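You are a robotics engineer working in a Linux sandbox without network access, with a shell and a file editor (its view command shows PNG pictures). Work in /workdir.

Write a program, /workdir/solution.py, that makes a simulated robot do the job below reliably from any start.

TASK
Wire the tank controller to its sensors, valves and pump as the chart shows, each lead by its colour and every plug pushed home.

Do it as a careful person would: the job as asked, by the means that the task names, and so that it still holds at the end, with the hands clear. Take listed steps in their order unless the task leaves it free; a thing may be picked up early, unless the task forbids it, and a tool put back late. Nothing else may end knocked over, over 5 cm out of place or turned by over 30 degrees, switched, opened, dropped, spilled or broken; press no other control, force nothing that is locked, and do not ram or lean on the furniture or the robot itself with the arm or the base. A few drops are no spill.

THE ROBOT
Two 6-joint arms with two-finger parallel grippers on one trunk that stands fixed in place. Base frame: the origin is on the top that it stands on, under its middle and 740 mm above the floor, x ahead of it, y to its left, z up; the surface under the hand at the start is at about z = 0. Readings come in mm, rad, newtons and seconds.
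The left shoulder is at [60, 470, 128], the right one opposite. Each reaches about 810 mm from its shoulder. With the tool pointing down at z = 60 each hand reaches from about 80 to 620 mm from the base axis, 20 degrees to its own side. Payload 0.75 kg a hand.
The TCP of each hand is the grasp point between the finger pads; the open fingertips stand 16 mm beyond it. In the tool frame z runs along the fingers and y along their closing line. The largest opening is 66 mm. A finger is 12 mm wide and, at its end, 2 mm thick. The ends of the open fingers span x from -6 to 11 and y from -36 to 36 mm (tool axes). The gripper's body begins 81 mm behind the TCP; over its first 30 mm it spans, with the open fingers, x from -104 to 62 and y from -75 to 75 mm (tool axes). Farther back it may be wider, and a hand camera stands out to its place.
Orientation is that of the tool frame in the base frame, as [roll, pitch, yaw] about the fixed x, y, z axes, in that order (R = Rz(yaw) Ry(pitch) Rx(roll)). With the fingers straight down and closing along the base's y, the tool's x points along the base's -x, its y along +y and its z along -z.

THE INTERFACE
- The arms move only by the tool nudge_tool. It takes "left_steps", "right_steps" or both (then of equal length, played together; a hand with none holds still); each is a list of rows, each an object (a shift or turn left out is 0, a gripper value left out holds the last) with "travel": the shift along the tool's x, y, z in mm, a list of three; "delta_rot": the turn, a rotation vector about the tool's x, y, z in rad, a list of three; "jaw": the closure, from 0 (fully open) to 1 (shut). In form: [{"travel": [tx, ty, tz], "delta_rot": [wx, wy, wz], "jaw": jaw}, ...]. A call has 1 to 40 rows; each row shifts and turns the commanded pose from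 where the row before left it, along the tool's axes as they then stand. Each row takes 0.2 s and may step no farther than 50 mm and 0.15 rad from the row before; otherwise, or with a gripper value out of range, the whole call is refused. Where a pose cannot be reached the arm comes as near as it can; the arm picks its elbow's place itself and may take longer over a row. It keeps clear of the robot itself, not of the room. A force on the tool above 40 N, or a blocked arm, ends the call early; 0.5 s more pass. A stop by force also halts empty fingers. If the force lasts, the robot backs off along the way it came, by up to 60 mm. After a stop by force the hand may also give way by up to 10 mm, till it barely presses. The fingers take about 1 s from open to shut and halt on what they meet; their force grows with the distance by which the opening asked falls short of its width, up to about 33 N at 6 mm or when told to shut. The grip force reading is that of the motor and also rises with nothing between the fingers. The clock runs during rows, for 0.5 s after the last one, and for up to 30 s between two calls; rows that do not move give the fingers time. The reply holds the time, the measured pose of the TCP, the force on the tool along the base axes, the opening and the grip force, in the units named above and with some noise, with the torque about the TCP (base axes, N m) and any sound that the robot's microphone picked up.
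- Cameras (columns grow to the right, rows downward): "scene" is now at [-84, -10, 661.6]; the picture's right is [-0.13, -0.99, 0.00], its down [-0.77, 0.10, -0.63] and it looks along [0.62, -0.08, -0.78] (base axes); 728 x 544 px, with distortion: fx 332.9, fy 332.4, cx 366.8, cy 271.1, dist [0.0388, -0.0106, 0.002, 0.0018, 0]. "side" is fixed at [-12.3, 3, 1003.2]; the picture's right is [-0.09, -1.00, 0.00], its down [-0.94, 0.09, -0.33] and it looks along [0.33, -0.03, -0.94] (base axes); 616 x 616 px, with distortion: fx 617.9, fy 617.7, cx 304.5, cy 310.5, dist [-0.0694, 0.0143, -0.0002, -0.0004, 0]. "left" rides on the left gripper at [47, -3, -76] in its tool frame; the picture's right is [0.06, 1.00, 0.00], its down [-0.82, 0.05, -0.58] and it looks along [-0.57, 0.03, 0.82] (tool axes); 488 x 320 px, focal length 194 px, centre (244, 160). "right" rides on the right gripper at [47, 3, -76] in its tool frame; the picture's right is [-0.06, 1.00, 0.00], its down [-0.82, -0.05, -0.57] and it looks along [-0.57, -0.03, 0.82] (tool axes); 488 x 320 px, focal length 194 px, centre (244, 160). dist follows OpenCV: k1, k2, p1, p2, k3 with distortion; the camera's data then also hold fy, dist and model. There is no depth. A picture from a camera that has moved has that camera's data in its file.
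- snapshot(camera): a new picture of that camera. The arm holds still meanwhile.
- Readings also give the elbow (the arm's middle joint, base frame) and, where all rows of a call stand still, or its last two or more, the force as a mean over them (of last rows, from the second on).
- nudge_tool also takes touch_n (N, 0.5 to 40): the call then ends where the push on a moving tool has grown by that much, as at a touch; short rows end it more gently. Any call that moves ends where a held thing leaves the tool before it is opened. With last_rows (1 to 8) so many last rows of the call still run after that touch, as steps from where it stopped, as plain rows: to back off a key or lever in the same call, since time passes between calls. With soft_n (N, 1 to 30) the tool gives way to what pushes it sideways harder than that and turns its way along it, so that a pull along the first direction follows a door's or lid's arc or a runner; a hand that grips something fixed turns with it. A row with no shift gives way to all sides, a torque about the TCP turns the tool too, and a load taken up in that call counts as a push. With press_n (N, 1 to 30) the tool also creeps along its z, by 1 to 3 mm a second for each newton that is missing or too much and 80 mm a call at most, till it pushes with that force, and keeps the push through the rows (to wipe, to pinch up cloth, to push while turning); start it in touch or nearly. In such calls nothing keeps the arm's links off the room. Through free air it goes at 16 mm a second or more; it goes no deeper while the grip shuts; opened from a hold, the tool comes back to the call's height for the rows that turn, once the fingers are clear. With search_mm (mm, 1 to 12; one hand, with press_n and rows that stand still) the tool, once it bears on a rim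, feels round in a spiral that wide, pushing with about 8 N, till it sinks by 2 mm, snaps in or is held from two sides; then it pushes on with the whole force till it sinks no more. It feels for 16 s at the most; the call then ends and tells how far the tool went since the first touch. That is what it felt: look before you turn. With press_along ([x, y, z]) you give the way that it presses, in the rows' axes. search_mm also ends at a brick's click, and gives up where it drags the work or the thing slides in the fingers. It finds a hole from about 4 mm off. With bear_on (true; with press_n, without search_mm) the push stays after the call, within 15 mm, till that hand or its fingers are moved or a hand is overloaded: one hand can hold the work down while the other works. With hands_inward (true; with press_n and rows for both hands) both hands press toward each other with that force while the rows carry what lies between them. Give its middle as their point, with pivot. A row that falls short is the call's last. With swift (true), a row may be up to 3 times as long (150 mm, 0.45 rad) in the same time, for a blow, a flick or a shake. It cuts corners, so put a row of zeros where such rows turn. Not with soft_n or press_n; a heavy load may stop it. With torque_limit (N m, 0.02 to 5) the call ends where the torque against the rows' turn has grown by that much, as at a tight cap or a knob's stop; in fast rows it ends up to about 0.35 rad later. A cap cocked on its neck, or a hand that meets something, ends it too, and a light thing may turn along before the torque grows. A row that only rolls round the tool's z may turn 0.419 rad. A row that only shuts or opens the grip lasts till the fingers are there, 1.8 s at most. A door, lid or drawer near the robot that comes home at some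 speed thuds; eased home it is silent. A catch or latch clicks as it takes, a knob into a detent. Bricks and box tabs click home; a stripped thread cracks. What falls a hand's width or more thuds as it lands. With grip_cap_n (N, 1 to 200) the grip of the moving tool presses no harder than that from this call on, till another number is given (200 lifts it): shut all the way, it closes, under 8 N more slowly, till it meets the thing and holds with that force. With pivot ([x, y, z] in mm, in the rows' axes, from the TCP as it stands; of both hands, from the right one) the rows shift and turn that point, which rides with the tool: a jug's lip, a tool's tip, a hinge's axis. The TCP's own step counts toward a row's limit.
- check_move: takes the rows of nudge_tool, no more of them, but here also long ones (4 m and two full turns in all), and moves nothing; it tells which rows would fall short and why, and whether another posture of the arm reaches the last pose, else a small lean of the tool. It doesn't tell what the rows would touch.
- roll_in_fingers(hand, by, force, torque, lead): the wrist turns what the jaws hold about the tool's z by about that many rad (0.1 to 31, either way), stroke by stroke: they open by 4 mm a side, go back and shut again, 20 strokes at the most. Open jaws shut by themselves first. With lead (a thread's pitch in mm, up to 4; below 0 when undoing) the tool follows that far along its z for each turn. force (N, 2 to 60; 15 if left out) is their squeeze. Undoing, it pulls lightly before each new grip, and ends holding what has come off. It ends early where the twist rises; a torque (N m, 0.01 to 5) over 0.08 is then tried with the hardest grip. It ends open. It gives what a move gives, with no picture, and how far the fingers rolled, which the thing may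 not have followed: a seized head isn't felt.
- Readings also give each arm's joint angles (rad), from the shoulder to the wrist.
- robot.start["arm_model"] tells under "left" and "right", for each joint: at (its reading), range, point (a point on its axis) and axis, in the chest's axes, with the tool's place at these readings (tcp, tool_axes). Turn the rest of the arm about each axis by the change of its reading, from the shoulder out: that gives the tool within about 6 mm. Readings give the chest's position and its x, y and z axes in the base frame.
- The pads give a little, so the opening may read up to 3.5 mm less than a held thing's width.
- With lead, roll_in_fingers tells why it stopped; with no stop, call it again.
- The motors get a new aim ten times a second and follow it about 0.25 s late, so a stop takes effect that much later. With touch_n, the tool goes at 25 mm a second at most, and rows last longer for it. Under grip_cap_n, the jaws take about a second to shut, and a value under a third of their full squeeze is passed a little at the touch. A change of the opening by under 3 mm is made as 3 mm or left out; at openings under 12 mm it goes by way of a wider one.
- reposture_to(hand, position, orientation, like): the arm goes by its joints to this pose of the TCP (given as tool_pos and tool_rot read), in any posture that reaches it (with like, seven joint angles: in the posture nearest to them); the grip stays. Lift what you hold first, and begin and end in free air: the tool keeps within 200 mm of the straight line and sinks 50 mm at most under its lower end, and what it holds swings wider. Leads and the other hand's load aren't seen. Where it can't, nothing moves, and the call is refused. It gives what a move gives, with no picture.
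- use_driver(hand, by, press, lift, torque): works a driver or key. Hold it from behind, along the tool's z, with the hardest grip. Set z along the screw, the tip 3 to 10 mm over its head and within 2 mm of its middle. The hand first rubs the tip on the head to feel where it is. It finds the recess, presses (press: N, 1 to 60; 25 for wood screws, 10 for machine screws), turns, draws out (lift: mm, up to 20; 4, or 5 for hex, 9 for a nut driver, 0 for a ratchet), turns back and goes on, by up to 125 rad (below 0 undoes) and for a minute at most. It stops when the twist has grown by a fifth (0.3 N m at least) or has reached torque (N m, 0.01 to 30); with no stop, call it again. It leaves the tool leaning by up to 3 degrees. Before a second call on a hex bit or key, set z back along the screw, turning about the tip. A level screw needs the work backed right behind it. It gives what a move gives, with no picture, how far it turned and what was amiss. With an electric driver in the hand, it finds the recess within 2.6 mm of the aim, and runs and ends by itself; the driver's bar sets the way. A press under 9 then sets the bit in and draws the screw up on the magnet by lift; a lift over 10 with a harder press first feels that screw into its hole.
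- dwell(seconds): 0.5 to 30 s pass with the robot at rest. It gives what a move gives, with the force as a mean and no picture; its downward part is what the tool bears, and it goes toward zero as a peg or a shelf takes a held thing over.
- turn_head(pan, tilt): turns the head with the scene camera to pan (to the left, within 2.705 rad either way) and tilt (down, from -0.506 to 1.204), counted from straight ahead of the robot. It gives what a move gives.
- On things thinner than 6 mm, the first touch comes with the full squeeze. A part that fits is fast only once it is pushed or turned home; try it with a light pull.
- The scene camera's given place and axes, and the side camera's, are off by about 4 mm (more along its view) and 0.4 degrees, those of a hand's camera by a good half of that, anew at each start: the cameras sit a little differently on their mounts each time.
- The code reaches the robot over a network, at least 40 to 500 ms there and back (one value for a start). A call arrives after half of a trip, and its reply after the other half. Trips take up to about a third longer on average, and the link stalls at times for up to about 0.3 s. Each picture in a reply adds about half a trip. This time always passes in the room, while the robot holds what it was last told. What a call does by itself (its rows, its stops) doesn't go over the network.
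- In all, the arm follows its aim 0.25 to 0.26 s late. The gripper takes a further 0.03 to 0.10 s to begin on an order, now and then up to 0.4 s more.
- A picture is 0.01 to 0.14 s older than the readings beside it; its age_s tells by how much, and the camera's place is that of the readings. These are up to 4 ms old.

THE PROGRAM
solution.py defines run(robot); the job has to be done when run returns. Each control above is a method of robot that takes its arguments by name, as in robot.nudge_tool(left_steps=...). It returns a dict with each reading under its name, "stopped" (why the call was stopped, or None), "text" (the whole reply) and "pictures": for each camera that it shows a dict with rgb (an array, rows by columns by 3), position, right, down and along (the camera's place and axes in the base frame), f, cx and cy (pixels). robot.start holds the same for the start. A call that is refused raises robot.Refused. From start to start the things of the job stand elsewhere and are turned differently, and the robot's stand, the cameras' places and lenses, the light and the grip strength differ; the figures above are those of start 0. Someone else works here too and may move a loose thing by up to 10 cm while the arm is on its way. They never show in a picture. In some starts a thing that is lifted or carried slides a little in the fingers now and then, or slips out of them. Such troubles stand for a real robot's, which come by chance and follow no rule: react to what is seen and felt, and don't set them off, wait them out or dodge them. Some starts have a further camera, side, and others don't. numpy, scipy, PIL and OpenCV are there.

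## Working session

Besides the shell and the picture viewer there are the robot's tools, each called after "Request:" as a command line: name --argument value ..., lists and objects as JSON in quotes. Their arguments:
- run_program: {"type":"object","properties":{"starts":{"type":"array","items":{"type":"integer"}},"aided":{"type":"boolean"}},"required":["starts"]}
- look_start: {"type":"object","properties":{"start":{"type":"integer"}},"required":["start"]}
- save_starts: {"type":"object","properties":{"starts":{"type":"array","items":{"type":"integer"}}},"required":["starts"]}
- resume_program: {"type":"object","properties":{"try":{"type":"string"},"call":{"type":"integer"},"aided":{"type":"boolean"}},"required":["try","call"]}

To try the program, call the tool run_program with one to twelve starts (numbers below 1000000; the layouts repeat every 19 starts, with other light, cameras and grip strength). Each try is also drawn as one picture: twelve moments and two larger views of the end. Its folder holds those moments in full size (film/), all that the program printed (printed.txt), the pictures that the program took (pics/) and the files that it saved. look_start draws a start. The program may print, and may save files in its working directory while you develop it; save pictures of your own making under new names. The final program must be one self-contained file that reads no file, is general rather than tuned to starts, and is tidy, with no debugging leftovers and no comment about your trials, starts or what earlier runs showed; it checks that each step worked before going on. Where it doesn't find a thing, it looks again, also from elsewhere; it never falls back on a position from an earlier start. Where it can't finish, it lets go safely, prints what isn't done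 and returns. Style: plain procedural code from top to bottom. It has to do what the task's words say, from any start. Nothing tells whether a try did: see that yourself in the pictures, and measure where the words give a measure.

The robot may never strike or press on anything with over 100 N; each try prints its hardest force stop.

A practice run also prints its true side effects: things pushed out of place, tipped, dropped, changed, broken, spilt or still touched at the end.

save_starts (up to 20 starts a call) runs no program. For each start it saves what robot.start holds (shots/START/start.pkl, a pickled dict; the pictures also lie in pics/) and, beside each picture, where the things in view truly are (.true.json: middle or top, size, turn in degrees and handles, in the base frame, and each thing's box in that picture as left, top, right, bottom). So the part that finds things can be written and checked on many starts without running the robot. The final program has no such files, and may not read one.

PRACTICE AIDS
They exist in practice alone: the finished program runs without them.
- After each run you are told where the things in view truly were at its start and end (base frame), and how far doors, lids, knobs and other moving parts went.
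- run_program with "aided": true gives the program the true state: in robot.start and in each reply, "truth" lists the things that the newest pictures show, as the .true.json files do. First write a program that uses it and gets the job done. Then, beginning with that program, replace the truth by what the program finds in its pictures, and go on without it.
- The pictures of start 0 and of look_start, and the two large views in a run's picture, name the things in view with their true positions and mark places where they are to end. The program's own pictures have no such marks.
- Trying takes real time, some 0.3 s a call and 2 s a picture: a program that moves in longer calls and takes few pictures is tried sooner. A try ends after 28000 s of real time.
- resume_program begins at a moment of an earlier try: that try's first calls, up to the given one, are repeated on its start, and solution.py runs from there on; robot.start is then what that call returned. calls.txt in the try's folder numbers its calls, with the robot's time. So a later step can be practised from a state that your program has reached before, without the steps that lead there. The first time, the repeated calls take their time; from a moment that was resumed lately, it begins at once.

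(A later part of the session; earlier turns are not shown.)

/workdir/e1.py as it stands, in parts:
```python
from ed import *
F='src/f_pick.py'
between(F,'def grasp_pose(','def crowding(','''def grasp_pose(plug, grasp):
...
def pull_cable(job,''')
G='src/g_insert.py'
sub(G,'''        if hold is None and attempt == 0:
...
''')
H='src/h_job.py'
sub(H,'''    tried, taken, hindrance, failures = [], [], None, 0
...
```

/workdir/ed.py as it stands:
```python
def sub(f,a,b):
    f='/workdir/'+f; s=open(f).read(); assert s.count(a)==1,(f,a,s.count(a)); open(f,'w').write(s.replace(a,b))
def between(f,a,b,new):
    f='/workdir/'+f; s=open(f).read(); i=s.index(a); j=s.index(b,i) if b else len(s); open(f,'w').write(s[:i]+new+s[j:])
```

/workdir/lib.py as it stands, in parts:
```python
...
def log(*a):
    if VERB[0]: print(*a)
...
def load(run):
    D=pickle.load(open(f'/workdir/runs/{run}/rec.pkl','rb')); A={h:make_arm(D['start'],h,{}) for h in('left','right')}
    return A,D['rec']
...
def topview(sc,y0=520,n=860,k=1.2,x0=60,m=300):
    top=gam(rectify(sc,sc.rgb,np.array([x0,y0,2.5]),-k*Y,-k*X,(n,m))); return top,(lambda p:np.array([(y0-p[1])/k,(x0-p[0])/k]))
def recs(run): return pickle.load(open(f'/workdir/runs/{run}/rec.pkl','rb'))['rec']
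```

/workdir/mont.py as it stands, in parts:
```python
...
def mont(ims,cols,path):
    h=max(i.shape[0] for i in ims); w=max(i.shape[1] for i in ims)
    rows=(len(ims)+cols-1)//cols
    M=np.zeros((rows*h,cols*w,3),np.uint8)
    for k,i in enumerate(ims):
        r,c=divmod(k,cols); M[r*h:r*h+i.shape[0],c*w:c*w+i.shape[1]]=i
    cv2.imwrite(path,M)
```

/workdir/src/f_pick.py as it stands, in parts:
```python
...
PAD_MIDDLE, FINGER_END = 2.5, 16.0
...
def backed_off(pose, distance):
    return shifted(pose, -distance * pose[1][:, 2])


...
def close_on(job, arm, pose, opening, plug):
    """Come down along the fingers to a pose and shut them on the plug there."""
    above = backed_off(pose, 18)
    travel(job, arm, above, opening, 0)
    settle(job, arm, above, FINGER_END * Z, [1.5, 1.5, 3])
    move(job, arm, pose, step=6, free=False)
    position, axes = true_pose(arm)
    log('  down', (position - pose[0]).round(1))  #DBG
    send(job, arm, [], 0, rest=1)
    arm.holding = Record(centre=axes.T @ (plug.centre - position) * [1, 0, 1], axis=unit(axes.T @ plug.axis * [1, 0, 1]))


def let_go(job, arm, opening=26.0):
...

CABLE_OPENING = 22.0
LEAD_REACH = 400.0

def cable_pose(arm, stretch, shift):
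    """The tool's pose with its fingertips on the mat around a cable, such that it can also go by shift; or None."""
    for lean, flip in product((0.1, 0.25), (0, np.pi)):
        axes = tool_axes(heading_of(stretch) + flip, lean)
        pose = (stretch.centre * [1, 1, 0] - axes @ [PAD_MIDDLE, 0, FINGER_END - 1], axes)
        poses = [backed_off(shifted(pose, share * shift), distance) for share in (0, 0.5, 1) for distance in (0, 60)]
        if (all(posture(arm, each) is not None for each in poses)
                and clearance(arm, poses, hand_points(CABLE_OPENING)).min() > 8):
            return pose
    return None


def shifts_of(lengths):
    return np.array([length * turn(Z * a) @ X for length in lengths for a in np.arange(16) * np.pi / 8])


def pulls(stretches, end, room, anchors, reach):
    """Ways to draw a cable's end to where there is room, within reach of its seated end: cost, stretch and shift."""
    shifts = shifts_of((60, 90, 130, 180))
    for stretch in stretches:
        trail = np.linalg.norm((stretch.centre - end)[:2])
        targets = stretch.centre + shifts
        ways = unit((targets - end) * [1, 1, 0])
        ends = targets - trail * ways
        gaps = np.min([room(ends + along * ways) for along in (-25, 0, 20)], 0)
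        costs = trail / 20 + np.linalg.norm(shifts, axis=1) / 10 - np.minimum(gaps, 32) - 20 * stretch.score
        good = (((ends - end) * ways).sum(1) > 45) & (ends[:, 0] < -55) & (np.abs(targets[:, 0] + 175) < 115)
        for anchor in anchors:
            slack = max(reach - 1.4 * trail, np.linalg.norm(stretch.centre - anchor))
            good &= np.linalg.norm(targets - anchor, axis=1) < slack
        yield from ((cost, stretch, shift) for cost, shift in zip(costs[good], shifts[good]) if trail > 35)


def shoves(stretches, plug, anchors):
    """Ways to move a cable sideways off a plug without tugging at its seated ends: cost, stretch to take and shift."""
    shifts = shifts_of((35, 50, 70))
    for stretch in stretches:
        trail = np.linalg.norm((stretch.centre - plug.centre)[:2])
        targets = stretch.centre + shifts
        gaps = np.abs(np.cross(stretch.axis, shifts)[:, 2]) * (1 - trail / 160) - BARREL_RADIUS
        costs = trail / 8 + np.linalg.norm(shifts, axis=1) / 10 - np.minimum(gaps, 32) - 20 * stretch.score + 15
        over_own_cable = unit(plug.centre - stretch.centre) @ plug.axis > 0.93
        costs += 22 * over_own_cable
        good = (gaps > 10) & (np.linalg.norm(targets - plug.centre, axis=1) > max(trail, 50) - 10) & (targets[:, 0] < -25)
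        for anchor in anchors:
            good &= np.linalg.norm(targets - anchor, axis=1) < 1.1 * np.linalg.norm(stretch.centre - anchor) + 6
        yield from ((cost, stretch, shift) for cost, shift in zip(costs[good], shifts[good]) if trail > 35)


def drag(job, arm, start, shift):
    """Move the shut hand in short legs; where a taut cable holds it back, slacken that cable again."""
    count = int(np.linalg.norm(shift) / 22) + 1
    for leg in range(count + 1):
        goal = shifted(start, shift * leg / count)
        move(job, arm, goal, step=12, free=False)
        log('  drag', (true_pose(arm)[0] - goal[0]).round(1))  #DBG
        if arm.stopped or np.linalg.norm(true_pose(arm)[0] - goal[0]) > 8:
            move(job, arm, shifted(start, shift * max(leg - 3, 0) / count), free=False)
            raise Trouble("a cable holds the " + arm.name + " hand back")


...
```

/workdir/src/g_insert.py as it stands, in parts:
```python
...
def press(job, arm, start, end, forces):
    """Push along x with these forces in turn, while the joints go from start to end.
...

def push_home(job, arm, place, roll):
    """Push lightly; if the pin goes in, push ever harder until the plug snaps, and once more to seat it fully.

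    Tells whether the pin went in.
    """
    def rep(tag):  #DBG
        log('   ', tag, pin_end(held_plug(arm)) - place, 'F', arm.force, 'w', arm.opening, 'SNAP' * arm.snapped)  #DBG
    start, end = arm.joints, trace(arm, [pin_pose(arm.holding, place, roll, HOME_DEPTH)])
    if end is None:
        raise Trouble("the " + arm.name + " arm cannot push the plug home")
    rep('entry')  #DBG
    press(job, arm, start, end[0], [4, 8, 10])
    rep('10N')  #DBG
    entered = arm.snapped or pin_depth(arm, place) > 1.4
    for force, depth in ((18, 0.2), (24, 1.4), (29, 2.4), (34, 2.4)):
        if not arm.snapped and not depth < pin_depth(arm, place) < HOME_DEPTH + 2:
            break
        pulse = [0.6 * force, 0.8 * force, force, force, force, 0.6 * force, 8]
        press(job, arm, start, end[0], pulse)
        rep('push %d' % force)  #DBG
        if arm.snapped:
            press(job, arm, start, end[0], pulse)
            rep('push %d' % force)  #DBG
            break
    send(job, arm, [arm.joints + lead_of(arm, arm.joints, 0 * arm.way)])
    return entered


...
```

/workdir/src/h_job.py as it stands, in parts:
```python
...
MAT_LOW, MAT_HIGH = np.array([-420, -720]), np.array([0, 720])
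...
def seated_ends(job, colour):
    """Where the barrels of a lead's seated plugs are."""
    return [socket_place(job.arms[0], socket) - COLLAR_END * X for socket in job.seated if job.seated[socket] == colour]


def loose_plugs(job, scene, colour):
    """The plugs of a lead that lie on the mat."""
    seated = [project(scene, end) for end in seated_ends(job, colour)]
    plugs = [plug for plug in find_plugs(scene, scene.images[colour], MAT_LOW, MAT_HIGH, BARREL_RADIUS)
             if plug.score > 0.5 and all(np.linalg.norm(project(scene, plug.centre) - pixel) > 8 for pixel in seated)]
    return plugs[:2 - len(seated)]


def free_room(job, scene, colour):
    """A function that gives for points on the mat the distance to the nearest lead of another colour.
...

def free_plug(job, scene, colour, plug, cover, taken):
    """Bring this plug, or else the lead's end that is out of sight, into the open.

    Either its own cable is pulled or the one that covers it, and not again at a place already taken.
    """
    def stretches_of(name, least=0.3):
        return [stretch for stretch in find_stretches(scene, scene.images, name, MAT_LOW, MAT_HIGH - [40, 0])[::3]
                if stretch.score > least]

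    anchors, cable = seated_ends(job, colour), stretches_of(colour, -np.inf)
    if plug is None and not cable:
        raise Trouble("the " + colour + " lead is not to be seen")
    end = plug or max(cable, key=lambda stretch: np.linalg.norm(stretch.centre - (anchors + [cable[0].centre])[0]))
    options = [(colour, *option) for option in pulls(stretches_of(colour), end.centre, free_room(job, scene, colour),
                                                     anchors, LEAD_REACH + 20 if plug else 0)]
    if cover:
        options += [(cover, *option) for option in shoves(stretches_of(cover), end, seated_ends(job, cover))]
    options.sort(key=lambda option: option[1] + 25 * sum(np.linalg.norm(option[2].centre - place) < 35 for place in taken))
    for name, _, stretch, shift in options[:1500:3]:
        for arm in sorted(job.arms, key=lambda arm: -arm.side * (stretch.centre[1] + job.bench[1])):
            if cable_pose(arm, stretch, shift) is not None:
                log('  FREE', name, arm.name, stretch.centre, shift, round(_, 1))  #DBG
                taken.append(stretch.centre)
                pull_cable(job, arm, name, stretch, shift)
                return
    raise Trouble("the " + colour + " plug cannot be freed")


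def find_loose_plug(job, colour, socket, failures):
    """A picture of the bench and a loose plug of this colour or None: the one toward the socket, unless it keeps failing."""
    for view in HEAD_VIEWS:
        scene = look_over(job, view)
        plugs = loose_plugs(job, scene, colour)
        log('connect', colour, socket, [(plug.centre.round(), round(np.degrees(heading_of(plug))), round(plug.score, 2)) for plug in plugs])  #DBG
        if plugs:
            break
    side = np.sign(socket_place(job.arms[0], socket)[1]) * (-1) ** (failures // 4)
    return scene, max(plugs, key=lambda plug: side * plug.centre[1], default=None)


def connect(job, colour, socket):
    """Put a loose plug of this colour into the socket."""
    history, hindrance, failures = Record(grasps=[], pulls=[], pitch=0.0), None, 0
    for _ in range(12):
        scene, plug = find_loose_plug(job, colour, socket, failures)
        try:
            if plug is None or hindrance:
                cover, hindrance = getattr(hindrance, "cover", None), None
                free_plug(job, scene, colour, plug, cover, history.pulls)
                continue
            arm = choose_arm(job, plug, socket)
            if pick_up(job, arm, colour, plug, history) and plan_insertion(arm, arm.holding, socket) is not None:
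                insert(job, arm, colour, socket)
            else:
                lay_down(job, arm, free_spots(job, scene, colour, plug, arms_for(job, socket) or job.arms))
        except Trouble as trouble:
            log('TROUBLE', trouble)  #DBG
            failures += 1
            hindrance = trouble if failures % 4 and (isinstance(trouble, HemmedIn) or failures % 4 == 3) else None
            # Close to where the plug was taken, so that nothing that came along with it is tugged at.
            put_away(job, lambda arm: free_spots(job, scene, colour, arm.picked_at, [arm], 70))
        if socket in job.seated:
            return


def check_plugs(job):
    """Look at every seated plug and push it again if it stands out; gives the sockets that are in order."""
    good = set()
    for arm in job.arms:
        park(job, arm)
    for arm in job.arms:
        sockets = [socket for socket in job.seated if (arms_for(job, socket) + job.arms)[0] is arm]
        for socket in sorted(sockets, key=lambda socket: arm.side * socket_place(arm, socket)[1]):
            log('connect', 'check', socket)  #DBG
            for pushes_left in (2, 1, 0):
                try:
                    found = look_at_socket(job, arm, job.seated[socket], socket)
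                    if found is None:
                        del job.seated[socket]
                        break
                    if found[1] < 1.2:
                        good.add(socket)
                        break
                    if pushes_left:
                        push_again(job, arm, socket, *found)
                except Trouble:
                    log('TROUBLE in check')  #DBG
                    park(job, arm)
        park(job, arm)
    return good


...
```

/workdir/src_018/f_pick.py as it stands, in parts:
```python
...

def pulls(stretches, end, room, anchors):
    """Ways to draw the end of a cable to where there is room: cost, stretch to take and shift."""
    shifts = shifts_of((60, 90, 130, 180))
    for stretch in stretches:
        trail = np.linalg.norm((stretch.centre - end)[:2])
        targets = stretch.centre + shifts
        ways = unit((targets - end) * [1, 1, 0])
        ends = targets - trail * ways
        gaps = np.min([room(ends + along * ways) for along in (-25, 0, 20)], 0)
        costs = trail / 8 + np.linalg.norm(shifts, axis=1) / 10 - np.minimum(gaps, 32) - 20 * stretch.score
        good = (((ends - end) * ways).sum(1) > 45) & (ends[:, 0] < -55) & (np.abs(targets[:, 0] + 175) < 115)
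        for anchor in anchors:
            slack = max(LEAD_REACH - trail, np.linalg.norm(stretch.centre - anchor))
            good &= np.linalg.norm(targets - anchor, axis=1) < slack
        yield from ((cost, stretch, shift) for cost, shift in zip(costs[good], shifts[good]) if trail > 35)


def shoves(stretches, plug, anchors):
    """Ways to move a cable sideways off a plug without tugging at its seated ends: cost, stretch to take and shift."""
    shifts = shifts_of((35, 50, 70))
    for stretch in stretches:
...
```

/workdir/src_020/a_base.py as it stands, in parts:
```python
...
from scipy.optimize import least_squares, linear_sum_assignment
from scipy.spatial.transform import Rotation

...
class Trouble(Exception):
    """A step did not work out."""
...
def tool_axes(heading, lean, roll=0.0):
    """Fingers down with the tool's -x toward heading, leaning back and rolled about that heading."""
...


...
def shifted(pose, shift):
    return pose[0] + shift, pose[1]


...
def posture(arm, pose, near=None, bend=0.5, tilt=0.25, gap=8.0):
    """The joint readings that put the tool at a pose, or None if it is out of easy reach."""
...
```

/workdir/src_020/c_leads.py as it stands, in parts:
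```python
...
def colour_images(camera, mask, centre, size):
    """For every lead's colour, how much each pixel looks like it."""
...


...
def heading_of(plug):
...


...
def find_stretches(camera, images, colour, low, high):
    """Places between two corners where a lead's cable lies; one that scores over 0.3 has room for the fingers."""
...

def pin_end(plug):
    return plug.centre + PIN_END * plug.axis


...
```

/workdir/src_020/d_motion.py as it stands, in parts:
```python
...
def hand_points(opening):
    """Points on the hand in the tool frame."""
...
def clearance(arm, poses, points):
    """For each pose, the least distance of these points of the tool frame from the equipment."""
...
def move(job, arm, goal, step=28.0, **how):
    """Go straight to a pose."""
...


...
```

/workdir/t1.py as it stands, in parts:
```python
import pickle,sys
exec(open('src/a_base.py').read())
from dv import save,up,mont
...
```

View /workdir/v/a.png

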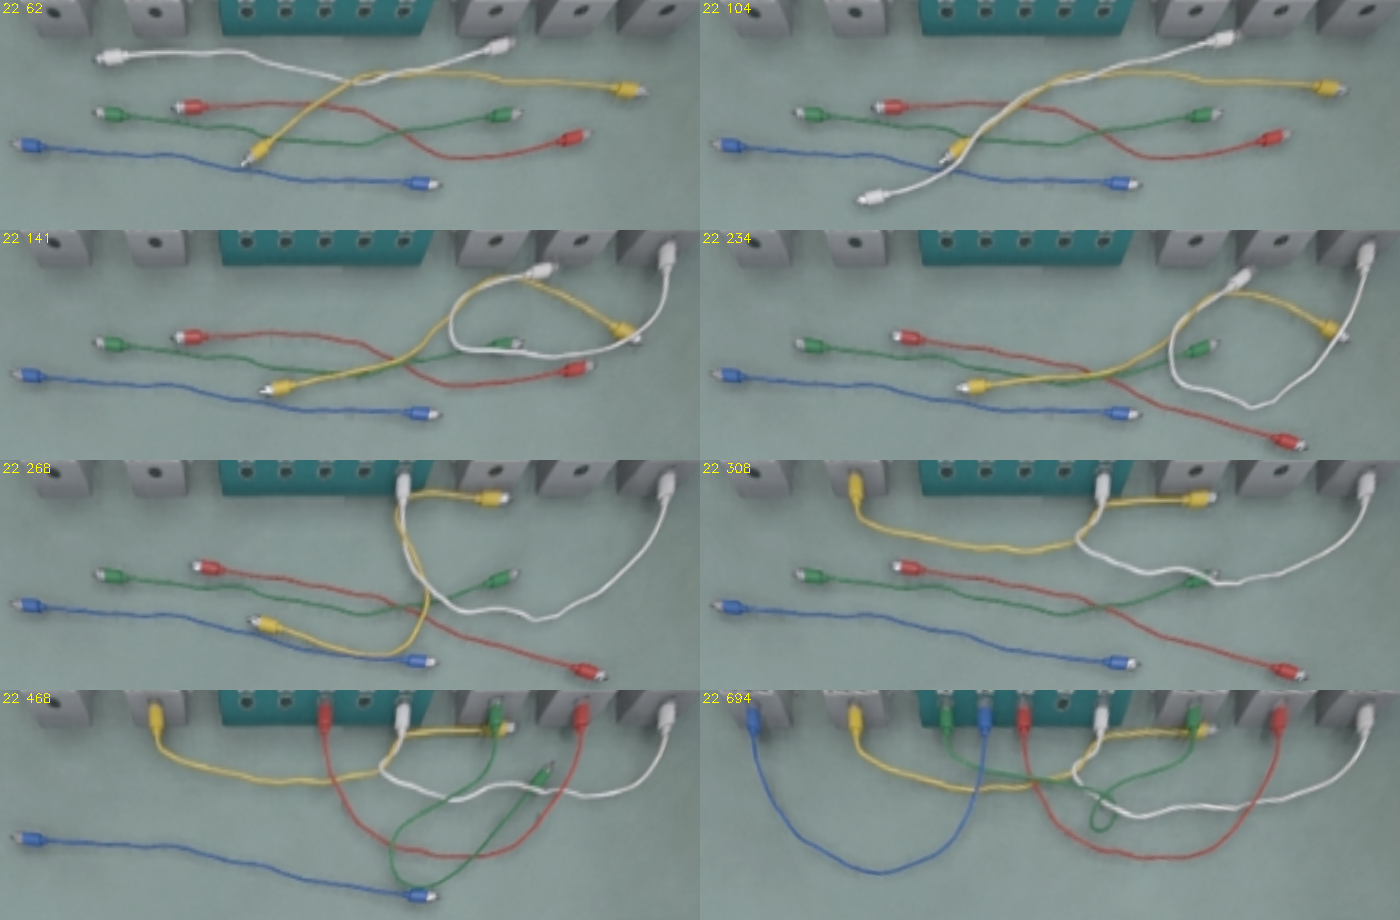

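```bash
cd /workdir; cat > t32.py <<'E'
exec(open('lib.py').read())
def setup(run,t):
    A,R=load(run)
    for r in R:
        if r['kind']=='fit': A[r['arm']].fit=r['fit']
    r=min((r for r in R if r['kind']=='scene'),key=lambda r:abs(r['t']-t))
    seated=dict(r['seated'])
    for a in A.values(): a.seated=seated
    job=Record(arms=list(A.values()),bench=r['bench'],seated=seated)
    sc=r['camera']; sc.images=colour_images(sc,np.ones(sc.rgb.shape[:2],np.float32),-150*X,250)
    return job,sc
if __name__=='__main__':
  for t,colour in((62,'white'),(308,'yellow'),(695,'yellow')):
    job,sc=setup('021_start22',t)
    pl=loose_plugs(job,sc,colour); plug=pl[-1] if pl else None
    S=find_stretches(sc,sc.images,colour,MAT_LOW,MAT_HIGH-[40,0])[::3]
    G=[s for s in S if s.score>.3]
    print(t,len(S),len(G),[s.centre[:2].round().tolist() for s in G[::4]])
    anchors=seated_ends(job,colour)
    end=plug or max(S,key=lambda s:np.linalg.norm(s.centre-anchors[0]))
    O=sorted(pulls(G,end.centre,free_room(job,sc,colour),anchors,420 if plug else 0),key=lambda o:o[0])
    print(end.centre,len(O))
    for c,s,sh in O[:8]:
        print(round(c,1),s.centre,s.axis,sh,[cable_pose(a,s,sh) is not None for a in job.arms])
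E
python3 t32.py
```

```text
62 66 30 [[-52.0, -80.0], [-50.0, -4.0], [-48.0, -12.0], [-46.0, -94.0], [-46.0, 6.0], [-44.0, -90.0], [-44.0, 22.0], [-42.0, 26.0]]
[ -17.   -220.5     7.47] 194
-13.1 [-50.  -84.    2.5] [-0.34  0.94  0.  ] [-120.1    49.75    0.  ] [False, False]
-11.4 [-48.  -90.    2.5] [-0.34  0.94  0.  ] [-120.1    49.75    0.  ] [False, False]
-11.2 [-50.  -84.    2.5] [-0.34  0.94  0.  ] [-91.92  91.92   0.  ] [False, False]
-10.8 [-46.  -94.    2.5] [-0.34  0.94  0.  ] [-120.1    49.75    0.  ] [False, False]
-9.6 [-48.  -84.    2.5] [-0.34  0.94  0.  ] [-91.92  91.92   0.  ] [False, False]
-9.6 [-48.  -84.    2.5] [-0.34  0.94  0.  ] [-120.1    49.75    0.  ] [False, False]
-9.5 [-48.  -90.    2.5] [-0.34  0.94  0.  ] [-91.92  91.92   0.  ] [False, False]
-9.3 [-44.  -96.    2.5] [-0.34  0.94  0.  ] [-120.1    49.75    0.  ] [False, False]
308 36 36 [[-68.0, -28.0], [-68.0, 16.0], [-66.0, 12.0], [-66.0, 36.0], [-64.0, -44.0], [-64.0, 30.0], [-64.0, 54.0], [-62.0, -42.0], [-54.0, 118.0]]
[  -7.   -217.5     7.47] 61
13.5 [-62.  -48.    2.5] [-0.17  0.98  0.  ] [-127.28  127.28    0.  ] [False, False]
13.6 [-64.  -44.    2.5] [-0.17  0.98  0.  ] [-127.28  127.28    0.  ] [False, False]
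13.7 [-62.  -48.    2.5] [-0.17  0.98  0.  ] [-91.92  91.92   0.  ] [False, False]
13.7 [-64.  -38.    2.5] [-0.17  0.98  0.  ] [-127.28  127.28    0.  ] [False, False]
13.8 [-62.  -42.    2.5] [-0.17  0.98  0.  ] [-127.28  127.28    0.  ] [False, False]
13.8 [-64.  -44.    2.5] [-0.17  0.98  0.  ] [-91.92  91.92   0.  ] [False, False]
13.9 [-66.   24.    2.5] [0. 1. 0.] [-91.92  91.92   0.  ] [False, False]
14.3 [-66.   18.    2.5] [0. 1. 0.] [-91.92  91.92   0.  ] [False, False]
695 51 37 [[-80.0, 76.0], [-78.0, 86.0], [-74.0, 90.0], [-72.0, 102.0], [-68.0, 112.0], [-64.0, 126.0], [-58.0, 146.0], [-54.0, 166.0], [-48.0, 178.0], [-42.0, 184.0]]
[-62.  -48.    2.5] 161
-15.6 [-78.   80.    2.5] [0.17 0.98 0.  ] [  0. 180.   0.] [False, False]
-15.4 [-80.   76.    2.5] [0.17 0.98 0.  ] [  0. 180.   0.] [False, False]
-15.0 [-78.   86.    2.5] [0.17 0.98 0.  ] [  0. 180.   0.] [False, False]
-14.8 [-76.   86.    2.5] [0.34 0.94 0.  ] [  0. 180.   0.] [False, False]
-14.6 [-76.   92.    2.5] [0.34 0.94 0.  ] [  0. 180.   0.] [False, False]
-14.4 [-74.   96.    2.5] [0.34 0.94 0.  ] [  0. 180.   0.] [False, False]
-14.3 [-78.   74.    2.5] [0.17 0.98 0.  ] [  0. 180.   0.] [False, False]
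-13.8 [-76.   80.    2.5] [0. 1. 0.] [  0. 180.   0.] [False, False]
```

```bash
cd /workdir; grep -n "HEIGHT =" src/b_bench.py; for s in 21 22 25 29 35 50; do echo == $s; grep -E "PULL|drag" runs/021_start$s/log.txt | sed -E 's/^ *[0-9.]+ +//; s/ +/ /g; s/drag //' | tr '\n' ' ' | sed 's/PULL/\nPULL/g'; echo; done; grep -B12 -A6 "STOPPED" runs/021_start22/log.txt | cut -c1-170 | head -60
```

```text
8:SOCKET_HEIGHT = 40.0
9:CONTROLLER_HEIGHT = 78.4
10:DEVICE_HEIGHT = 72.5
11:NAME_HEIGHT = 61.9
== 21

PULL [-120. -190. 2.5] [23. 55.4 0. ] 2.5 [-0.6 -0.5 -1.2] [-1.1 -0.5 -0.9] [-1.1 -0.3 -1.4] [-0.9 -0.8 -1.3] 
== 22

PULL [-118. -278. 2.5] [-83.1 34.4 0. ] 2.2 [-0.2 -0.1 0.1] [-0.4 -0.8 -0.2] [ 1.7 -1.8 0.7] [10. -9. 1.3] 
PULL [-110. -320. 2.5] [-83.1 34.4 0. ] 2.8 [-1.3 -0.8 -0.6] [ 3.3 -3.3 0.3] [ 13. -10.7 3.8] 
PULL [-118. -240. 2.5] [-83.1 -34.4 0. ] 2.3 [-1.1 -1.5 -1.2] [-0.6 -0.3 -2.5] [-0.4 -1.3 -2.2] [-0.2 -0.8 -2.3] [ 0.2 -1.7 -1.8] [ 1.6 -2.8 -1.1] 
== 25

PULL [-74. 52. 2.5] [-91.9 91.9 0. ] 2.1 [ 0.8 -0.8 -2.1] [ 1.3 0.4 -1.8] [ 1.4 0. -1.4] [ 2.4 -0.4 0.1] [11.3 -1.9 5. ] 
PULL [-106. -8. 2.5] [ 0. 60. 0.] 2.3 [0.4 0.2 0.6] [-2.1 -0.7 0.3] [-1.8 -0.3 0.1] [-0.7 0.4 0.2] 
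== 29

PULL [-120. -14. 2.5] [ -68.9 -166.3 0. ] 2.1 [-0.3 -0.5 -0.5] [-0.6 -0.5 -0.6] [-0.3 0.1 -1.1] [-0.5 0.6 -0.6] [-0.3 -0.3 -0.9] [-0.9 -0.2 -1.1] [-2. 1.3 -0.6] [-0.8 -0.1 -0.4] [-0. -0.1 -0.4] [-1.1 -0.2 0. ] 
PULL [-100. 250. 2.5] [-23. -55.4 0. ] 2.9 [-0. 0.8 -0.1] [ 0.6 1.3 -0.6] [ 0.2 0.8 -0.6] [ 0.1 1. -0.3] 
PULL [-126. 212. 2.5] [-42.4 -42.4 0. ] 2.7 [0.1 0. 0.1] [0.1 0.8 0.2] [0.5 0.1 0.1] [ 0.4 1. -0.6] 
== 35

PULL [-118. -226. 2.5] [ 49.7 -120.1 0. ] 1.8 [-0.5 -0.7 -1.8] [-0.7 1.3 -1.2] [ 0.1 0.6 -0.9] [-0. 0.9 -0.7] [-0.3 0.4 -0.9] [-0.8 0. -0.5] [-0.3 1.1 -0.9] 
== 50

PULL [-98. -22. 2.5] [-49.7 120.1 0. ] 2.7 [-0.7 -0.3 -4. ] [ 4.6 -4.5 -1.2] [ 21.4 -16.1 -3.9] 
 176.6   down [-0.  -0.5  3.7]
 177.9   PULL [-110.  -320.     2.5] [-83.1  34.4   0. ] 2.8
 178.9   drag [-1.3 -0.8 -0.6]
 179.9   drag [ 3.3 -3.3  0.3]
 181.2   drag [ 13.  -10.7   3.8]
 184.6 TROUBLE a cable holds the right hand back
 191.4 connect white 4 [(array([  -9., -275.,    7.]), -78, np.float64(0.76))]
 191.4 TROUBLE neither hand can get at the plug
 191.4 connect white 4 [(array([  -9., -275.,    7.]), -78, np.float64(0.76))]
 191.4   FREE white right [-106.  -246.     2.5] [-83.1 -34.4   0. ] -32.0
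 199.3   settle [ 0.4 -0.2  0. ]
 200.8   down [12.8 -0.5 16. ]
 201.8 STOPPED stopped in row 2 (right hand): the force on the tool passed its limit at 46 N (the readings are from after the stop); the commanded pose is now the measure
 201.8   PULL [-118.  -240.     2.5] [-83.1 -34.4   0. ] 2.3
 203.0   drag [-1.1 -1.5 -1.2]
 204.0   drag [-0.6 -0.3 -2.5]
 205.1   drag [-0.4 -1.3 -2.2]
 206.1   drag [-0.2 -0.8 -2.3]
 207.1   drag [ 0.2 -1.7 -1.8]
 208.2   drag [ 1.6 -2.8 -1.1]
 216.5 connect white 4 [(array([ -18., -272.,    7.]), -48, np.float64(0.83))]
 216.5   grasp {'lean': 0.4, 'roll': 0.15, 'along': -4.0, 'opening': 28.0, 'floor': 0.0, 'flip': 0.0, 'cost': 3.2} None
 220.2   seen white [ -23.  -265.9    9.4] -47.3 rough 0.88 fit 0.96 tilt -0.2 [-2.5  3.1  2. ]
 220.2   grasp {'lean': 0.4, 'roll': 0.0, 'along': -4.0, 'opening': 28.0, 'floor': 0.0, 'flip': 0.0, 'cost': 7.2} None
 222.1   seen white [ -23.6 -264.9    9.9] -47.0 rough 0.00 fit 0.88 tilt -0.9 [-0.7  1.1  0.4]
 222.1   grasp {'lean': 0.4, 'roll': 0.0, 'along': -4.0, 'opening': 28.0, 'floor': 0.0, 'flip': 0.0, 'cost': 7.2} None
 223.7   settle [ 0.1 -0.7  0. ]
 225.9 STOPPED stopped in row 4 (right hand): the force on the tool passed its limit at 40 N (the readings are from after the stop); the commanded pose is now the measure
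 225.9   down [-3.4  6.4 13. ]
 227.2   holding 0.0 [-2.5 -0.  24.3] 23.5
 227.2 TROUBLE the white plug was missed
 227.2   DROP 0.0
 234.2 connect white 4 [(array([ -19., -274.,    7.]), -54, np.float64(0.8))]
 234.2   grasp {'lean': 0.4, 'roll': 0.15, 'along': -4.0, 'opening': 21.0, 'floor': 0.0, 'flip': 0.0, 'cost': 4.0} None
--
 535.5   in hand [ 1.6  1.2 12.1] lean 14.3 yaw -0.0 score 0.68 0.82 tip [-24.7   1.2  18.9]
 535.5   socket [ 0.4  0.4 -0. ] 33 1.0
 538.2   settle [-0.1 -0.5  1.3]
 539.1   settle [-0.2 -0.8 -0.8]
 539.9   settle [-0.2 -0.7 -1. ]
 540.7   settle [ 0.3 -0.4 -1.6]
 541.5   settle [-1.1 -1.5 -1.8]
 542.4   settle [-1.3 -1.7 -1.5]
 544.4     entry [-0.8 -0.1 -0.7] F [-6.1 -8.9  0.1] w 13.6 
 545.6     10N [ 2.   0.2 -0.5] F [-12.9  -5.8   1.3] w 13.6 
 547.7     push 18 [ 5.9 -0.1 -0.5] F [-4.7  2.   4.2] w 13.6 
 549.1    TEXT ['heard: snap']
 549.1 STOPPED stopped in row 5 (right hand): the arm was blocked; the commanded pose is now the measured one
 549.1     push 24 [ 7.8 -0.1 -0.6] F [2.3 3.7 3.8] w 13.6 SNAP
 550.9 STOPPED stopped in row 6 (right hand): the arm was blocked; the commanded pose is now the measured one
 550.9     push 24 [ 7.8 -0.1 -0.6] F [2.8 4.5 3.6] w 13.6 SNAP
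 560.5 connect blue 5 [(array([-141.,  357.,    7.]), 84, np.float64(0.84)), (array([-218., -118.,    7.]), -102, np.float64(0.76))]
 560.5   grasp {'lean': 0.26, 'roll': 0.0, 'along': 0.0, 'opening': 28.0, 'floor': 0.0, 'flip': 0.0, 'cost': 0.0} None
 565.5   seen blue [-140.4  358.9    7.5] 84.3 rough 0.98 fit 0.79 tilt 10.9 [-0.4 -0.1  0. ]
 565.5   grasp {'lean': 0.26, 'roll': 0.0, 'along': 0.0, 'opening': 28.0, 'floor': 0.0, 'flip': 0.0, 'cost': 0.0} None
 567.3   seen blue [-140.1  359.3    7.5] 83.8 rough 0.97 fit 0.75 tilt -0.6 [ 0.2 -1.1  0. ]
--
 608.1   in hand [ 0.1  1.1 12.9] lean 14.5 yaw -0.4 score 0.51 0.81 tip [-26.2   1.   19.7]
 614.8   in hand [ 0.3  1.2 12.5] lean 14.1 yaw -0.8 score 0.71 0.90 tip [-26.1   0.8  19.1]
 614.8   socket [-0.2  0.2 -0.9] 39 1.0
```

```bash
cd /workdir; sed -n '/connect green 7/,/connect green 0/p' runs/021_start45/log.txt | grep -E "entry|10N|push|TEXT|in hand" | cut -c1-150; cat > t33.py <<'E'
exec(open('lib.py').read())
import re
rows=[]
for d in sorted(glob.glob('runs/020_start*')):
    R=recs(d[5:]); L=open(d+'/log.txt').read()
    outs={(m[0],int(m[1])):float(m[2]) for m in re.findall(r'check (\w+) (\d) \[ *(-?[\d.]+)',L)[::-1]}
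    for r in R:
        if r['kind']=='check' and r['truth']:
            T=[t for t in r['truth'] if t.get('name','').startswith(r['colour']+' plug')]
            if not rows: print(T[:1])
            rows.append((d[-2:],r['colour'],r['socket'],outs.get((r['colour'],r['socket'])),[t['middle'][0] for t in T]))
print(rows[:12])
E
python3 t33.py | cut -c1-900; grep -h " down " runs/02[01]_*/log.txt | grep -v lay | sed -E 's/.*\[//; s/\]//' | awk '{printf "%d\n", sqrt($1*$1+$2*$2+$3*$3)}' | sort -n | uniq -c | tr '\n' ';'
```

```text
 316.2   in hand [ 0.8  0.9 12.8] lean 13.5 yaw 0.0 score 0.59 0.85 tip [-25.6   0.9  19.2]
 328.3   in hand [ 1.3  1.4 11.7] lean 13.7 yaw 0.5 score 0.62 0.84 tip [-25.1   1.6  18.2]
 334.8     entry [-0.3  0.8  0. ] F [-4.6 -1.3  0.4] w 13.8 
 336.1     10N [ 3.3  0.9 -0.3] F [-13.3  -1.7  -0.7] w 13.8 
 338.2    TEXT ['heard: snap']
 338.2     push 18 [ 7.2  1.  -0.3] F [-5.5  0.7 -1.5] w 13.8 SNAP
 340.4     push 18 [ 7.5  0.9 -0.2] F [-3.7  1.9 -2.5] w 13.8 SNAP
[{'name': 'white plug', 'centre': [305.0, 38.0, 39.0], 'size': [15.0, 15.0, 48.0], 'yaw': 47.0, 'tilt': 93, 'foot_top_z': [30.0, 48.0]}]
     70 0;    144 1;     86 2;     32 3;      5 4;      1 6;      1 13;      1 14;      1 20;Traceback (most recent call last):
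  File "/workdir/t33.py", line 11, in <module>
    rows.append((d[-2:],r['colour'],r['socket'],outs.get((r['colour'],r['socket'])),[t['middle'][0] for t in T]))
                                                                                     ~^^^^^^^^^^
KeyError: 'middle'
```

```bash
cd /workdir; grep -hE "  check \w+ [0-9] " runs/018_*/log.txt runs/02[01]_*/log.txt | sed -E 's/.*\[ *//' | awk '{printf "%.1f\n", $1}' | sort -n | uniq -c | tr -s ' ' | tr '\n' ';'; echo; for s in 22 25; do sed -n '/connect check/,$p' runs/021_start$s/log.txt | grep -B3 -A9 "entry" | cut -c1-130 | head -16; done
```

```text
 3 -1.5; 1 -1.1; 2 -1.0; 4 -0.9; 4 -0.8; 12 -0.7; 11 -0.6; 19 -0.5; 12 -0.4; 40 -0.3; 32 -0.2; 41 -0.1; 23 -0.0; 28 0.0; 55 0.1; 48 0.2; 24 0.3; 15 0.4; 5 0.5; 3 0.6; 2 0.7;
 668.6   check white 9 [-1.5  0.8  0.1] 0.68 0.64
 670.1   settle [-0.1  0.  -0.1]
 671.5   down [ 0.6 -0.1  0.4]
 672.7     entry [ 6.8 -0.8 -0.4] F [ 1.1 -2.3  2.2] w 13.4 
 674.0     10N [ 6.8 -1.2 -0.5] F [-13.4  -0.4   3.1] w 13.4 
 676.1     push 18 [ 7.6 -1.2 -0.5] F [-10.3  -0.6   3.6] w 13.4 
 678.1     push 24 [ 7.9 -1.3 -0.5] F [-6.4 -0.4  3.5] w 13.4 
 680.1     push 29 [ 7.9 -1.3 -0.4] F [-8.  -0.1  4.5] w 13.4 
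 682.1     push 34 [ 8.1 -1.4 -0.3] F [-9.  -0.5  3.6] w 13.4 
 686.6   socket [ 0.   0.2 -0. ] 17 1.0
 686.6   check white 9 [0.  0.2 0.2] 0.79 0.67
 690.6 connect yellow 3 []
 692.5 connect yellow 3 []
 537.7   check blue 5 [-1.5 -0.2 -0. ] 0.79 0.7
 539.1   settle [ 0.4  0.2 -1.5]
 540.5   down [ 0.8 -0.8 -0.2]
 541.6     entry [ 7.1  0.8 -0.6] F [-1.1  0.6  3.4] w 13.7 
 542.8     10N [ 7.1  0.8 -0.5] F [-13.8   1.9   4.8] w 13.7 
 544.8     push 18 [ 7.4  0.9 -0.7] F [-10.    0.1   4.2] w 13.4 
 546.7     push 24 [ 8.   1.  -0.6] F [-8.6  0.8  4. ] w 13.4 
 548.7     push 29 [ 8.2  1.1 -0.5] F [-5.5 -0.3  2.7] w 13.4 
 550.6     push 34 [ 8.7  1.2 -0.2] F [-6.7  0.8  3.7] w 13.4 
 555.3   socket [ 0.3 -0.1 -0.2] 16 1.0
 555.3   check blue 5 [-0.2  0.2  0. ] 0.81 0.71
 559.2 connect check 3
 564.1   socket [ 0.5 -0.1 -0.2] 34 1.0
```

```bash
cd /workdir; cat > e2.py <<'E'
from ed import *
A='src/a_base.py'; F='src/f_pick.py'; G='src/g_insert.py'; H='src/h_job.py'; C='src/c_leads.py'
sub(A,"from scipy.spatial.transform","from scipy.sparse.csgraph import minimum_spanning_tree, shortest_path\nfrom scipy.spatial.transform")
sub(C,'''def pin_end(plug):''','''def lengths_along(stretches, point):
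    """How far it is along a cable from a point near it to each of its stretches."""
    places = np.array([point[:2]] + [stretch.centre[:2] for stretch in stretches])
    apart = np.linalg.norm(places[:, None] - places, axis=2) + 0.01
    return shortest_path(np.maximum(apart * (apart < 16), minimum_spanning_tree(apart).toarray()), directed=False, indices=0)[1:]


def pin_end(plug):''')
sub(F,'''    log('  down', (position - pose[0]).round(1))  #DBG
''','''    log('  down', (position - pose[0]).round(1))  #DBG
    if np.linalg.norm(position - pose[0]) > 9:
        move(job, arm, backed_off(pose, 45), free=False)
        raise Trouble("the " + arm.name + " fingers came down on something")
''')
between(F,'def cable_pose(','def shifts_of(','''def cable_pose(arm, stretch, shift):
    """The tool's pose with its fingertips on the mat around a cable, such that it can also go by shift; or None."""
    points = hand_points(CABLE_OPENING)
    for roll, lean, flip in product((0, 0.15, -0.15, 0.28, -0.28), (0.1, 0.25), (0, np.pi)):
        axes = tool_axes(heading_of(stretch) + flip, lean, roll)
        pose = (stretch.centre * [1, 1, 0] - axes @ [PAD_MIDDLE, 0, FINGER_END - 1], axes)
        poses = [backed_off(shifted(pose, share * shift), distance) for share in (0, 0.5, 1) for distance in (0, 60)]
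        if all(clearance(arm, [each], points)[0] > 6 and posture(arm, each) is not None for each in poses):
            return pose
    return None


''')
between(F,'def pulls(','def shoves(','''def pulls(stretches, end, room, anchors):
    """Ways to draw a cable's end to where there is room without tugging at its seated end: cost, stretch and shift."""
    shifts = shifts_of((60, 90, 130, 180))
    slacks = [lengths_along(stretches, anchor) for anchor in anchors]
    for stretch, trail, *slack in zip(stretches, lengths_along(stretches, end), *slacks):
        targets = stretch.centre + shifts
        spans = np.linalg.norm((targets - end)[:, :2], axis=1)
        ways = (targets - end) * [1, 1, 0] / spans[:, None]
        ends = end + np.maximum(spans - trail, 0)[:, None] * ways
        gaps = np.min([room(ends + along * ways) for along in (-25, 0, 20)], 0)
        costs = trail / 20 + np.linalg.norm(shifts, axis=1) / 10 - np.minimum(gaps, 32) - 20 * stretch.score
        costs += 0.6 * np.maximum(45 + trail - spans, 0) + 0.8 * np.maximum(ends[:, 0] + 55, 0)
        good = (spans > np.linalg.norm(stretch.centre - end) + 30) & (np.abs(targets[:, 0] + 175) < 115)
        for anchor, length in zip(anchors, slack):
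            good &= np.linalg.norm((targets - anchor)[:, :2], axis=1) < length
        if trail > 35 and stretch.score > 0.3:
            yield from ((cost, stretch, shift) for cost, shift in zip(costs[good], shifts[good]))


''')
sub(F,'''        yield from ((cost, stretch, shift) for cost, shift in zip(costs[good], shifts[good]) if trail > 35)
''','''        if trail > 35 and stretch.score > 0.3:
            yield from ((cost, stretch, shift) for cost, shift in zip(costs[good], shifts[good]))
''')
sub(F,"goal[0]) > 8:","goal[0]) > 6.5:")
sub(F,"CABLE_OPENING = 22.0","CABLE_OPENING = 20.0")
between(H,'def free_plug(','def find_loose_plug(','''def ways_to_free(job, scene, colour, plug, cover):
    """Ways to bring this plug, or else the lead's end that is out of sight, into the open: colour, cost, stretch and shift.

    Either its own cable is pulled or the one that covers it.
    """
    anchors, cable = seated_ends(job, colour), find_stretches(scene, scene.images, colour, MAT_LOW, MAT_HIGH)[::3]
    if not cable:
        raise Trouble("the " + colour + " lead is not to be seen")
    end = plug or cable[lengths_along(cable, (anchors + [cable[0].centre])[0]).argmax()]
    ways = [(colour, *way) for way in pulls(cable, end.centre, free_room(job, scene, colour), anchors)]
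    if cover:
        cable = find_stretches(scene, scene.images, cover, MAT_LOW, MAT_HIGH)[::3]
        ways += [(cover, *way) for way in shoves(cable, end, seated_ends(job, cover))]
    return ways


def free_plug(job, ways, taken):
    """Move a cable in the best of these ways that a hand can manage, if possible not again at a place already taken."""
    ways.sort(key=lambda way: way[1] + 25 * sum(np.linalg.norm(way[2].centre - place) < 35 for place in taken))
    takers = {}
    for colour, _, stretch, shift in ways[::2]:
        key = tuple(stretch.centre)
        if key not in takers:
            takers[key] = [arm for arm in job.arms if cable_pose(arm, stretch, 0 * shift) is not None]
        for arm in sorted(takers[key], key=lambda arm: -arm.side * (stretch.centre[1] + job.bench[1])):
            if cable_pose(arm, stretch, shift) is not None:
                log('  FREE', colour, arm.name, stretch.centre, shift, round(_, 1))  #DBG
                taken.append(stretch.centre)
                pull_cable(job, arm, colour, stretch, shift)
                return
    raise Trouble("no hand can get at a cable")


''')
sub(H,"free_plug(job, scene, colour, plug, cover, history.pulls)","free_plug(job, ways_to_free(job, scene, colour, plug, cover), history.pulls)")
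sub(H,"if found[1] < 1.2:","if found[1] < (0.75 if pushes_left == 2 else 1.2):")
sub(G,'''        pulse = [0.6 * force, 0.8 * force, force, force, force, 0.6 * force, 8]
        press(job, arm, start, end[0], pulse)
''','''        press(job, arm, start, end[0], pulse(force))
''')
sub(G,"            press(job, arm, start, end[0], pulse)\n","            press(job, arm, start, end[0], pulse(max(force, 23)))\n")
sub(G,'''def push_home(''','''def pulse(force):
    return [0.6 * force, 0.8 * force, force, force, force, 0.6 * force, 8]


def push_home(''')
E
python3 e2.py; cat > t34.py <<'E'
__name__='x'; exec(open('t32.py').read())
# t34.py RUN:t:colour[:cover] ... chosen pull drawn
ims=[]
for spec in sys.argv[1:]:
    run,t,colour,*cov=spec.split(':'); job,sc=setup(run,float(t))
    pl=loose_plugs(job,sc,colour); plug=min(pl,key=lambda p:-p.centre[0]) if pl else None
    im,P=topview(sc,400,700,1.25,45,260); got=[]
    def pull_cable(job,arm,colour,stretch,shift): got.append((arm,stretch,shift))
    taken=[]
    for k in range(3):
        t0=time.time()
        try: free_plug(job,ways_to_free(job,sc,colour,plug,cov[0] if cov else None),taken)
        except Trouble as e: print(e)
    print('time',time.time()-t0)
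    for k,(arm,s,sh) in enumerate(got):
        cv2.arrowedLine(im,P(s.centre).astype(int).tolist(),P(s.centre+sh).astype(int).tolist(),[(255,0,255),(0,0,0),(90,90,90)][k],2-(k>0),tipLength=.08)
    txt(im,spec); ims.append(im)
mont(ims,2,'v/a.png')
E
python3 t34.py 021_start22:62:white 021_start22:141:white 021_start22:308:yellow 021_start22:695:yellow 021_start25:167:blue 021_start50:576:yellow 021_start29:376:blue 020_start31:356:green
```

```text
  FREE white right [ -26.  -178.     2.5] [-63.64  63.64   0.  ] -16.8
  FREE white right [-48.  -90.    2.5] [-120.1    49.75    0.  ] -11.4
  FREE white right [-44.   10.    2.5] [-166.3    68.88    0.  ] -6.6
time 0.2448270320892334
  FREE white right [ -84.  -166.     2.5] [-63.64  63.64   0.  ] -24.0
  FREE white right [ -48.  -170.     2.5] [-91.92  91.92   0.  ] -2.1
  FREE white right [-106.  -196.     2.5] [-130.    0.    0.] -3.0
time 0.5652058124542236
  FREE yellow right [-62.  -48.    2.5] [-63.64  63.64   0.  ] -7.1
  FREE yellow right [-68.    4.    2.5] [-63.64  63.64   0.  ] -0.3
  FREE yellow right [-64.   42.    2.5] [-63.64  63.64   0.  ] 4.6
time 0.49586033821105957
  FREE yellow left [-80.   76.    2.5] [-34.44  83.15   0.  ] 12.7
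  FREE yellow left [-70.  112.    2.5] [-34.44  83.15   0.  ] 19.1
  FREE yellow left [-78.   74.    2.5] [-34.44  83.15   0.  ] 15.1
time 0.2930467128753662
  FREE blue right [-26.  -40.    2.5] [-130.    0.    0.] -26.9
  FREE blue left [-76.   62.    2.5] [-120.1    49.75    0.  ] -10.9
  FREE blue left [-92.  106.    2.5] [-120.1    49.75    0.  ] -3.6
time 0.25467634201049805
  FREE yellow right [-96.  -42.    2.5] [-49.75 120.1    0.  ] -4.3
  FREE yellow left [-72.   48.    2.5] [ 0. 60.  0.] 5.9
  FREE yellow left [-88.   -6.    2.5] [-49.75 120.1    0.  ] 5.7
time 0.23170971870422363
  FREE blue left [-72.  -42.    2.5] [ 0. 60.  0.] -21.6
  FREE blue left [-92.  222.    2.5] [22.96 55.43  0.  ] -12.0
  FREE blue left [-116.   408.     2.5] [22.96 55.43  0.  ] 4.7
time 9.697985887527466
  FREE green right [-84.  -22.    2.5] [  -0. -180.    0.] -0.5
  FREE green right [-82.  -58.    2.5] [  -0. -180.    0.] 2.5
  FREE green right [ -70.  -118.     2.5] [  -0. -130.    0.] 6.8
time 0.15982484817504883
```

View /workdir/v/a.png

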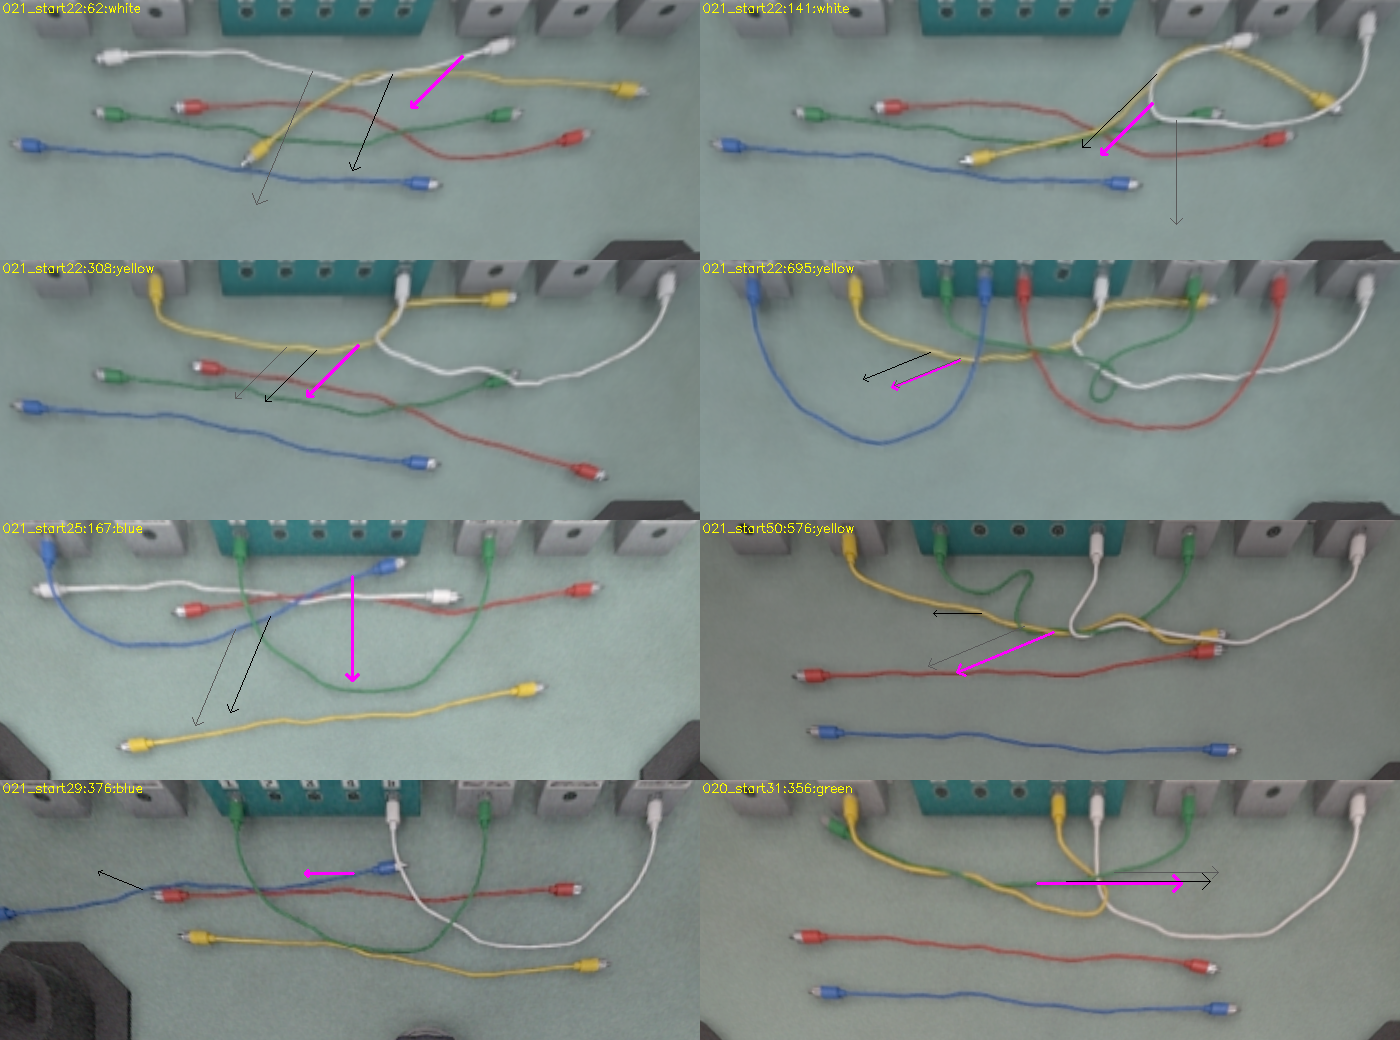

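```bash
cd /workdir; cat > e3.py <<'E'
from ed import *
F='src/f_pick.py'
sub(F,'''        costs += 0.6 * np.maximum(45 + trail - spans, 0) + 0.8 * np.maximum(ends[:, 0] + 55, 0)
''','''        costs += 0.6 * np.maximum(45 + trail - spans, 0) + 0.8 * np.maximum(ends[:, 0] + 55, 0)
        swept = stretch.centre + np.linspace(0, 1, 40)[:, None, None] * shifts
        costs += ((room(swept) < 4) * np.where(swept[..., 0] > -115, 18, 5)).max(0)
''')
E
python3 e3.py; python3 t34.py 020_start31:356:green 021_start22:308:yellow | grep FREE; awk '{print}' runs/021_start22/calls.txt | grep -E " (30[5-9]|68[7-9]|69[0-1])\.[0-9]" | cut -c1-100 | head; python3 build.py 1500 021_start22 308.4 "connect(job,'yellow',3); print(job.seated); look_over(job)"
```

```text
  FREE green right [ -70.  -118.     2.5] [  -0. -130.    0.] 6.8
  FREE green left [-82.  -16.    2.5] [ -49.75 -120.1     0.  ] 13.4
  FREE green right [-82.  -52.    2.5] [-63.64 -63.64   0.  ] 18.1
  FREE yellow right [-62.  -42.    2.5] [-34.44  83.15   0.  ] 1.1
  FREE yellow right [-68.    4.    2.5] [-22.96  55.43   0.  ] 7.8
  FREE yellow right [-66.   48.    2.5] [-22.96  55.43   0.  ] 11.3
202 307.5 s nudge_tool
203 308.4 s reposture_to
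204 308.5 s snapshot
482 689.8 s nudge_tool
483 690.6 s reposture_to
484 690.8 s snapshot
485 691.1 s snapshot
1785 lines
```

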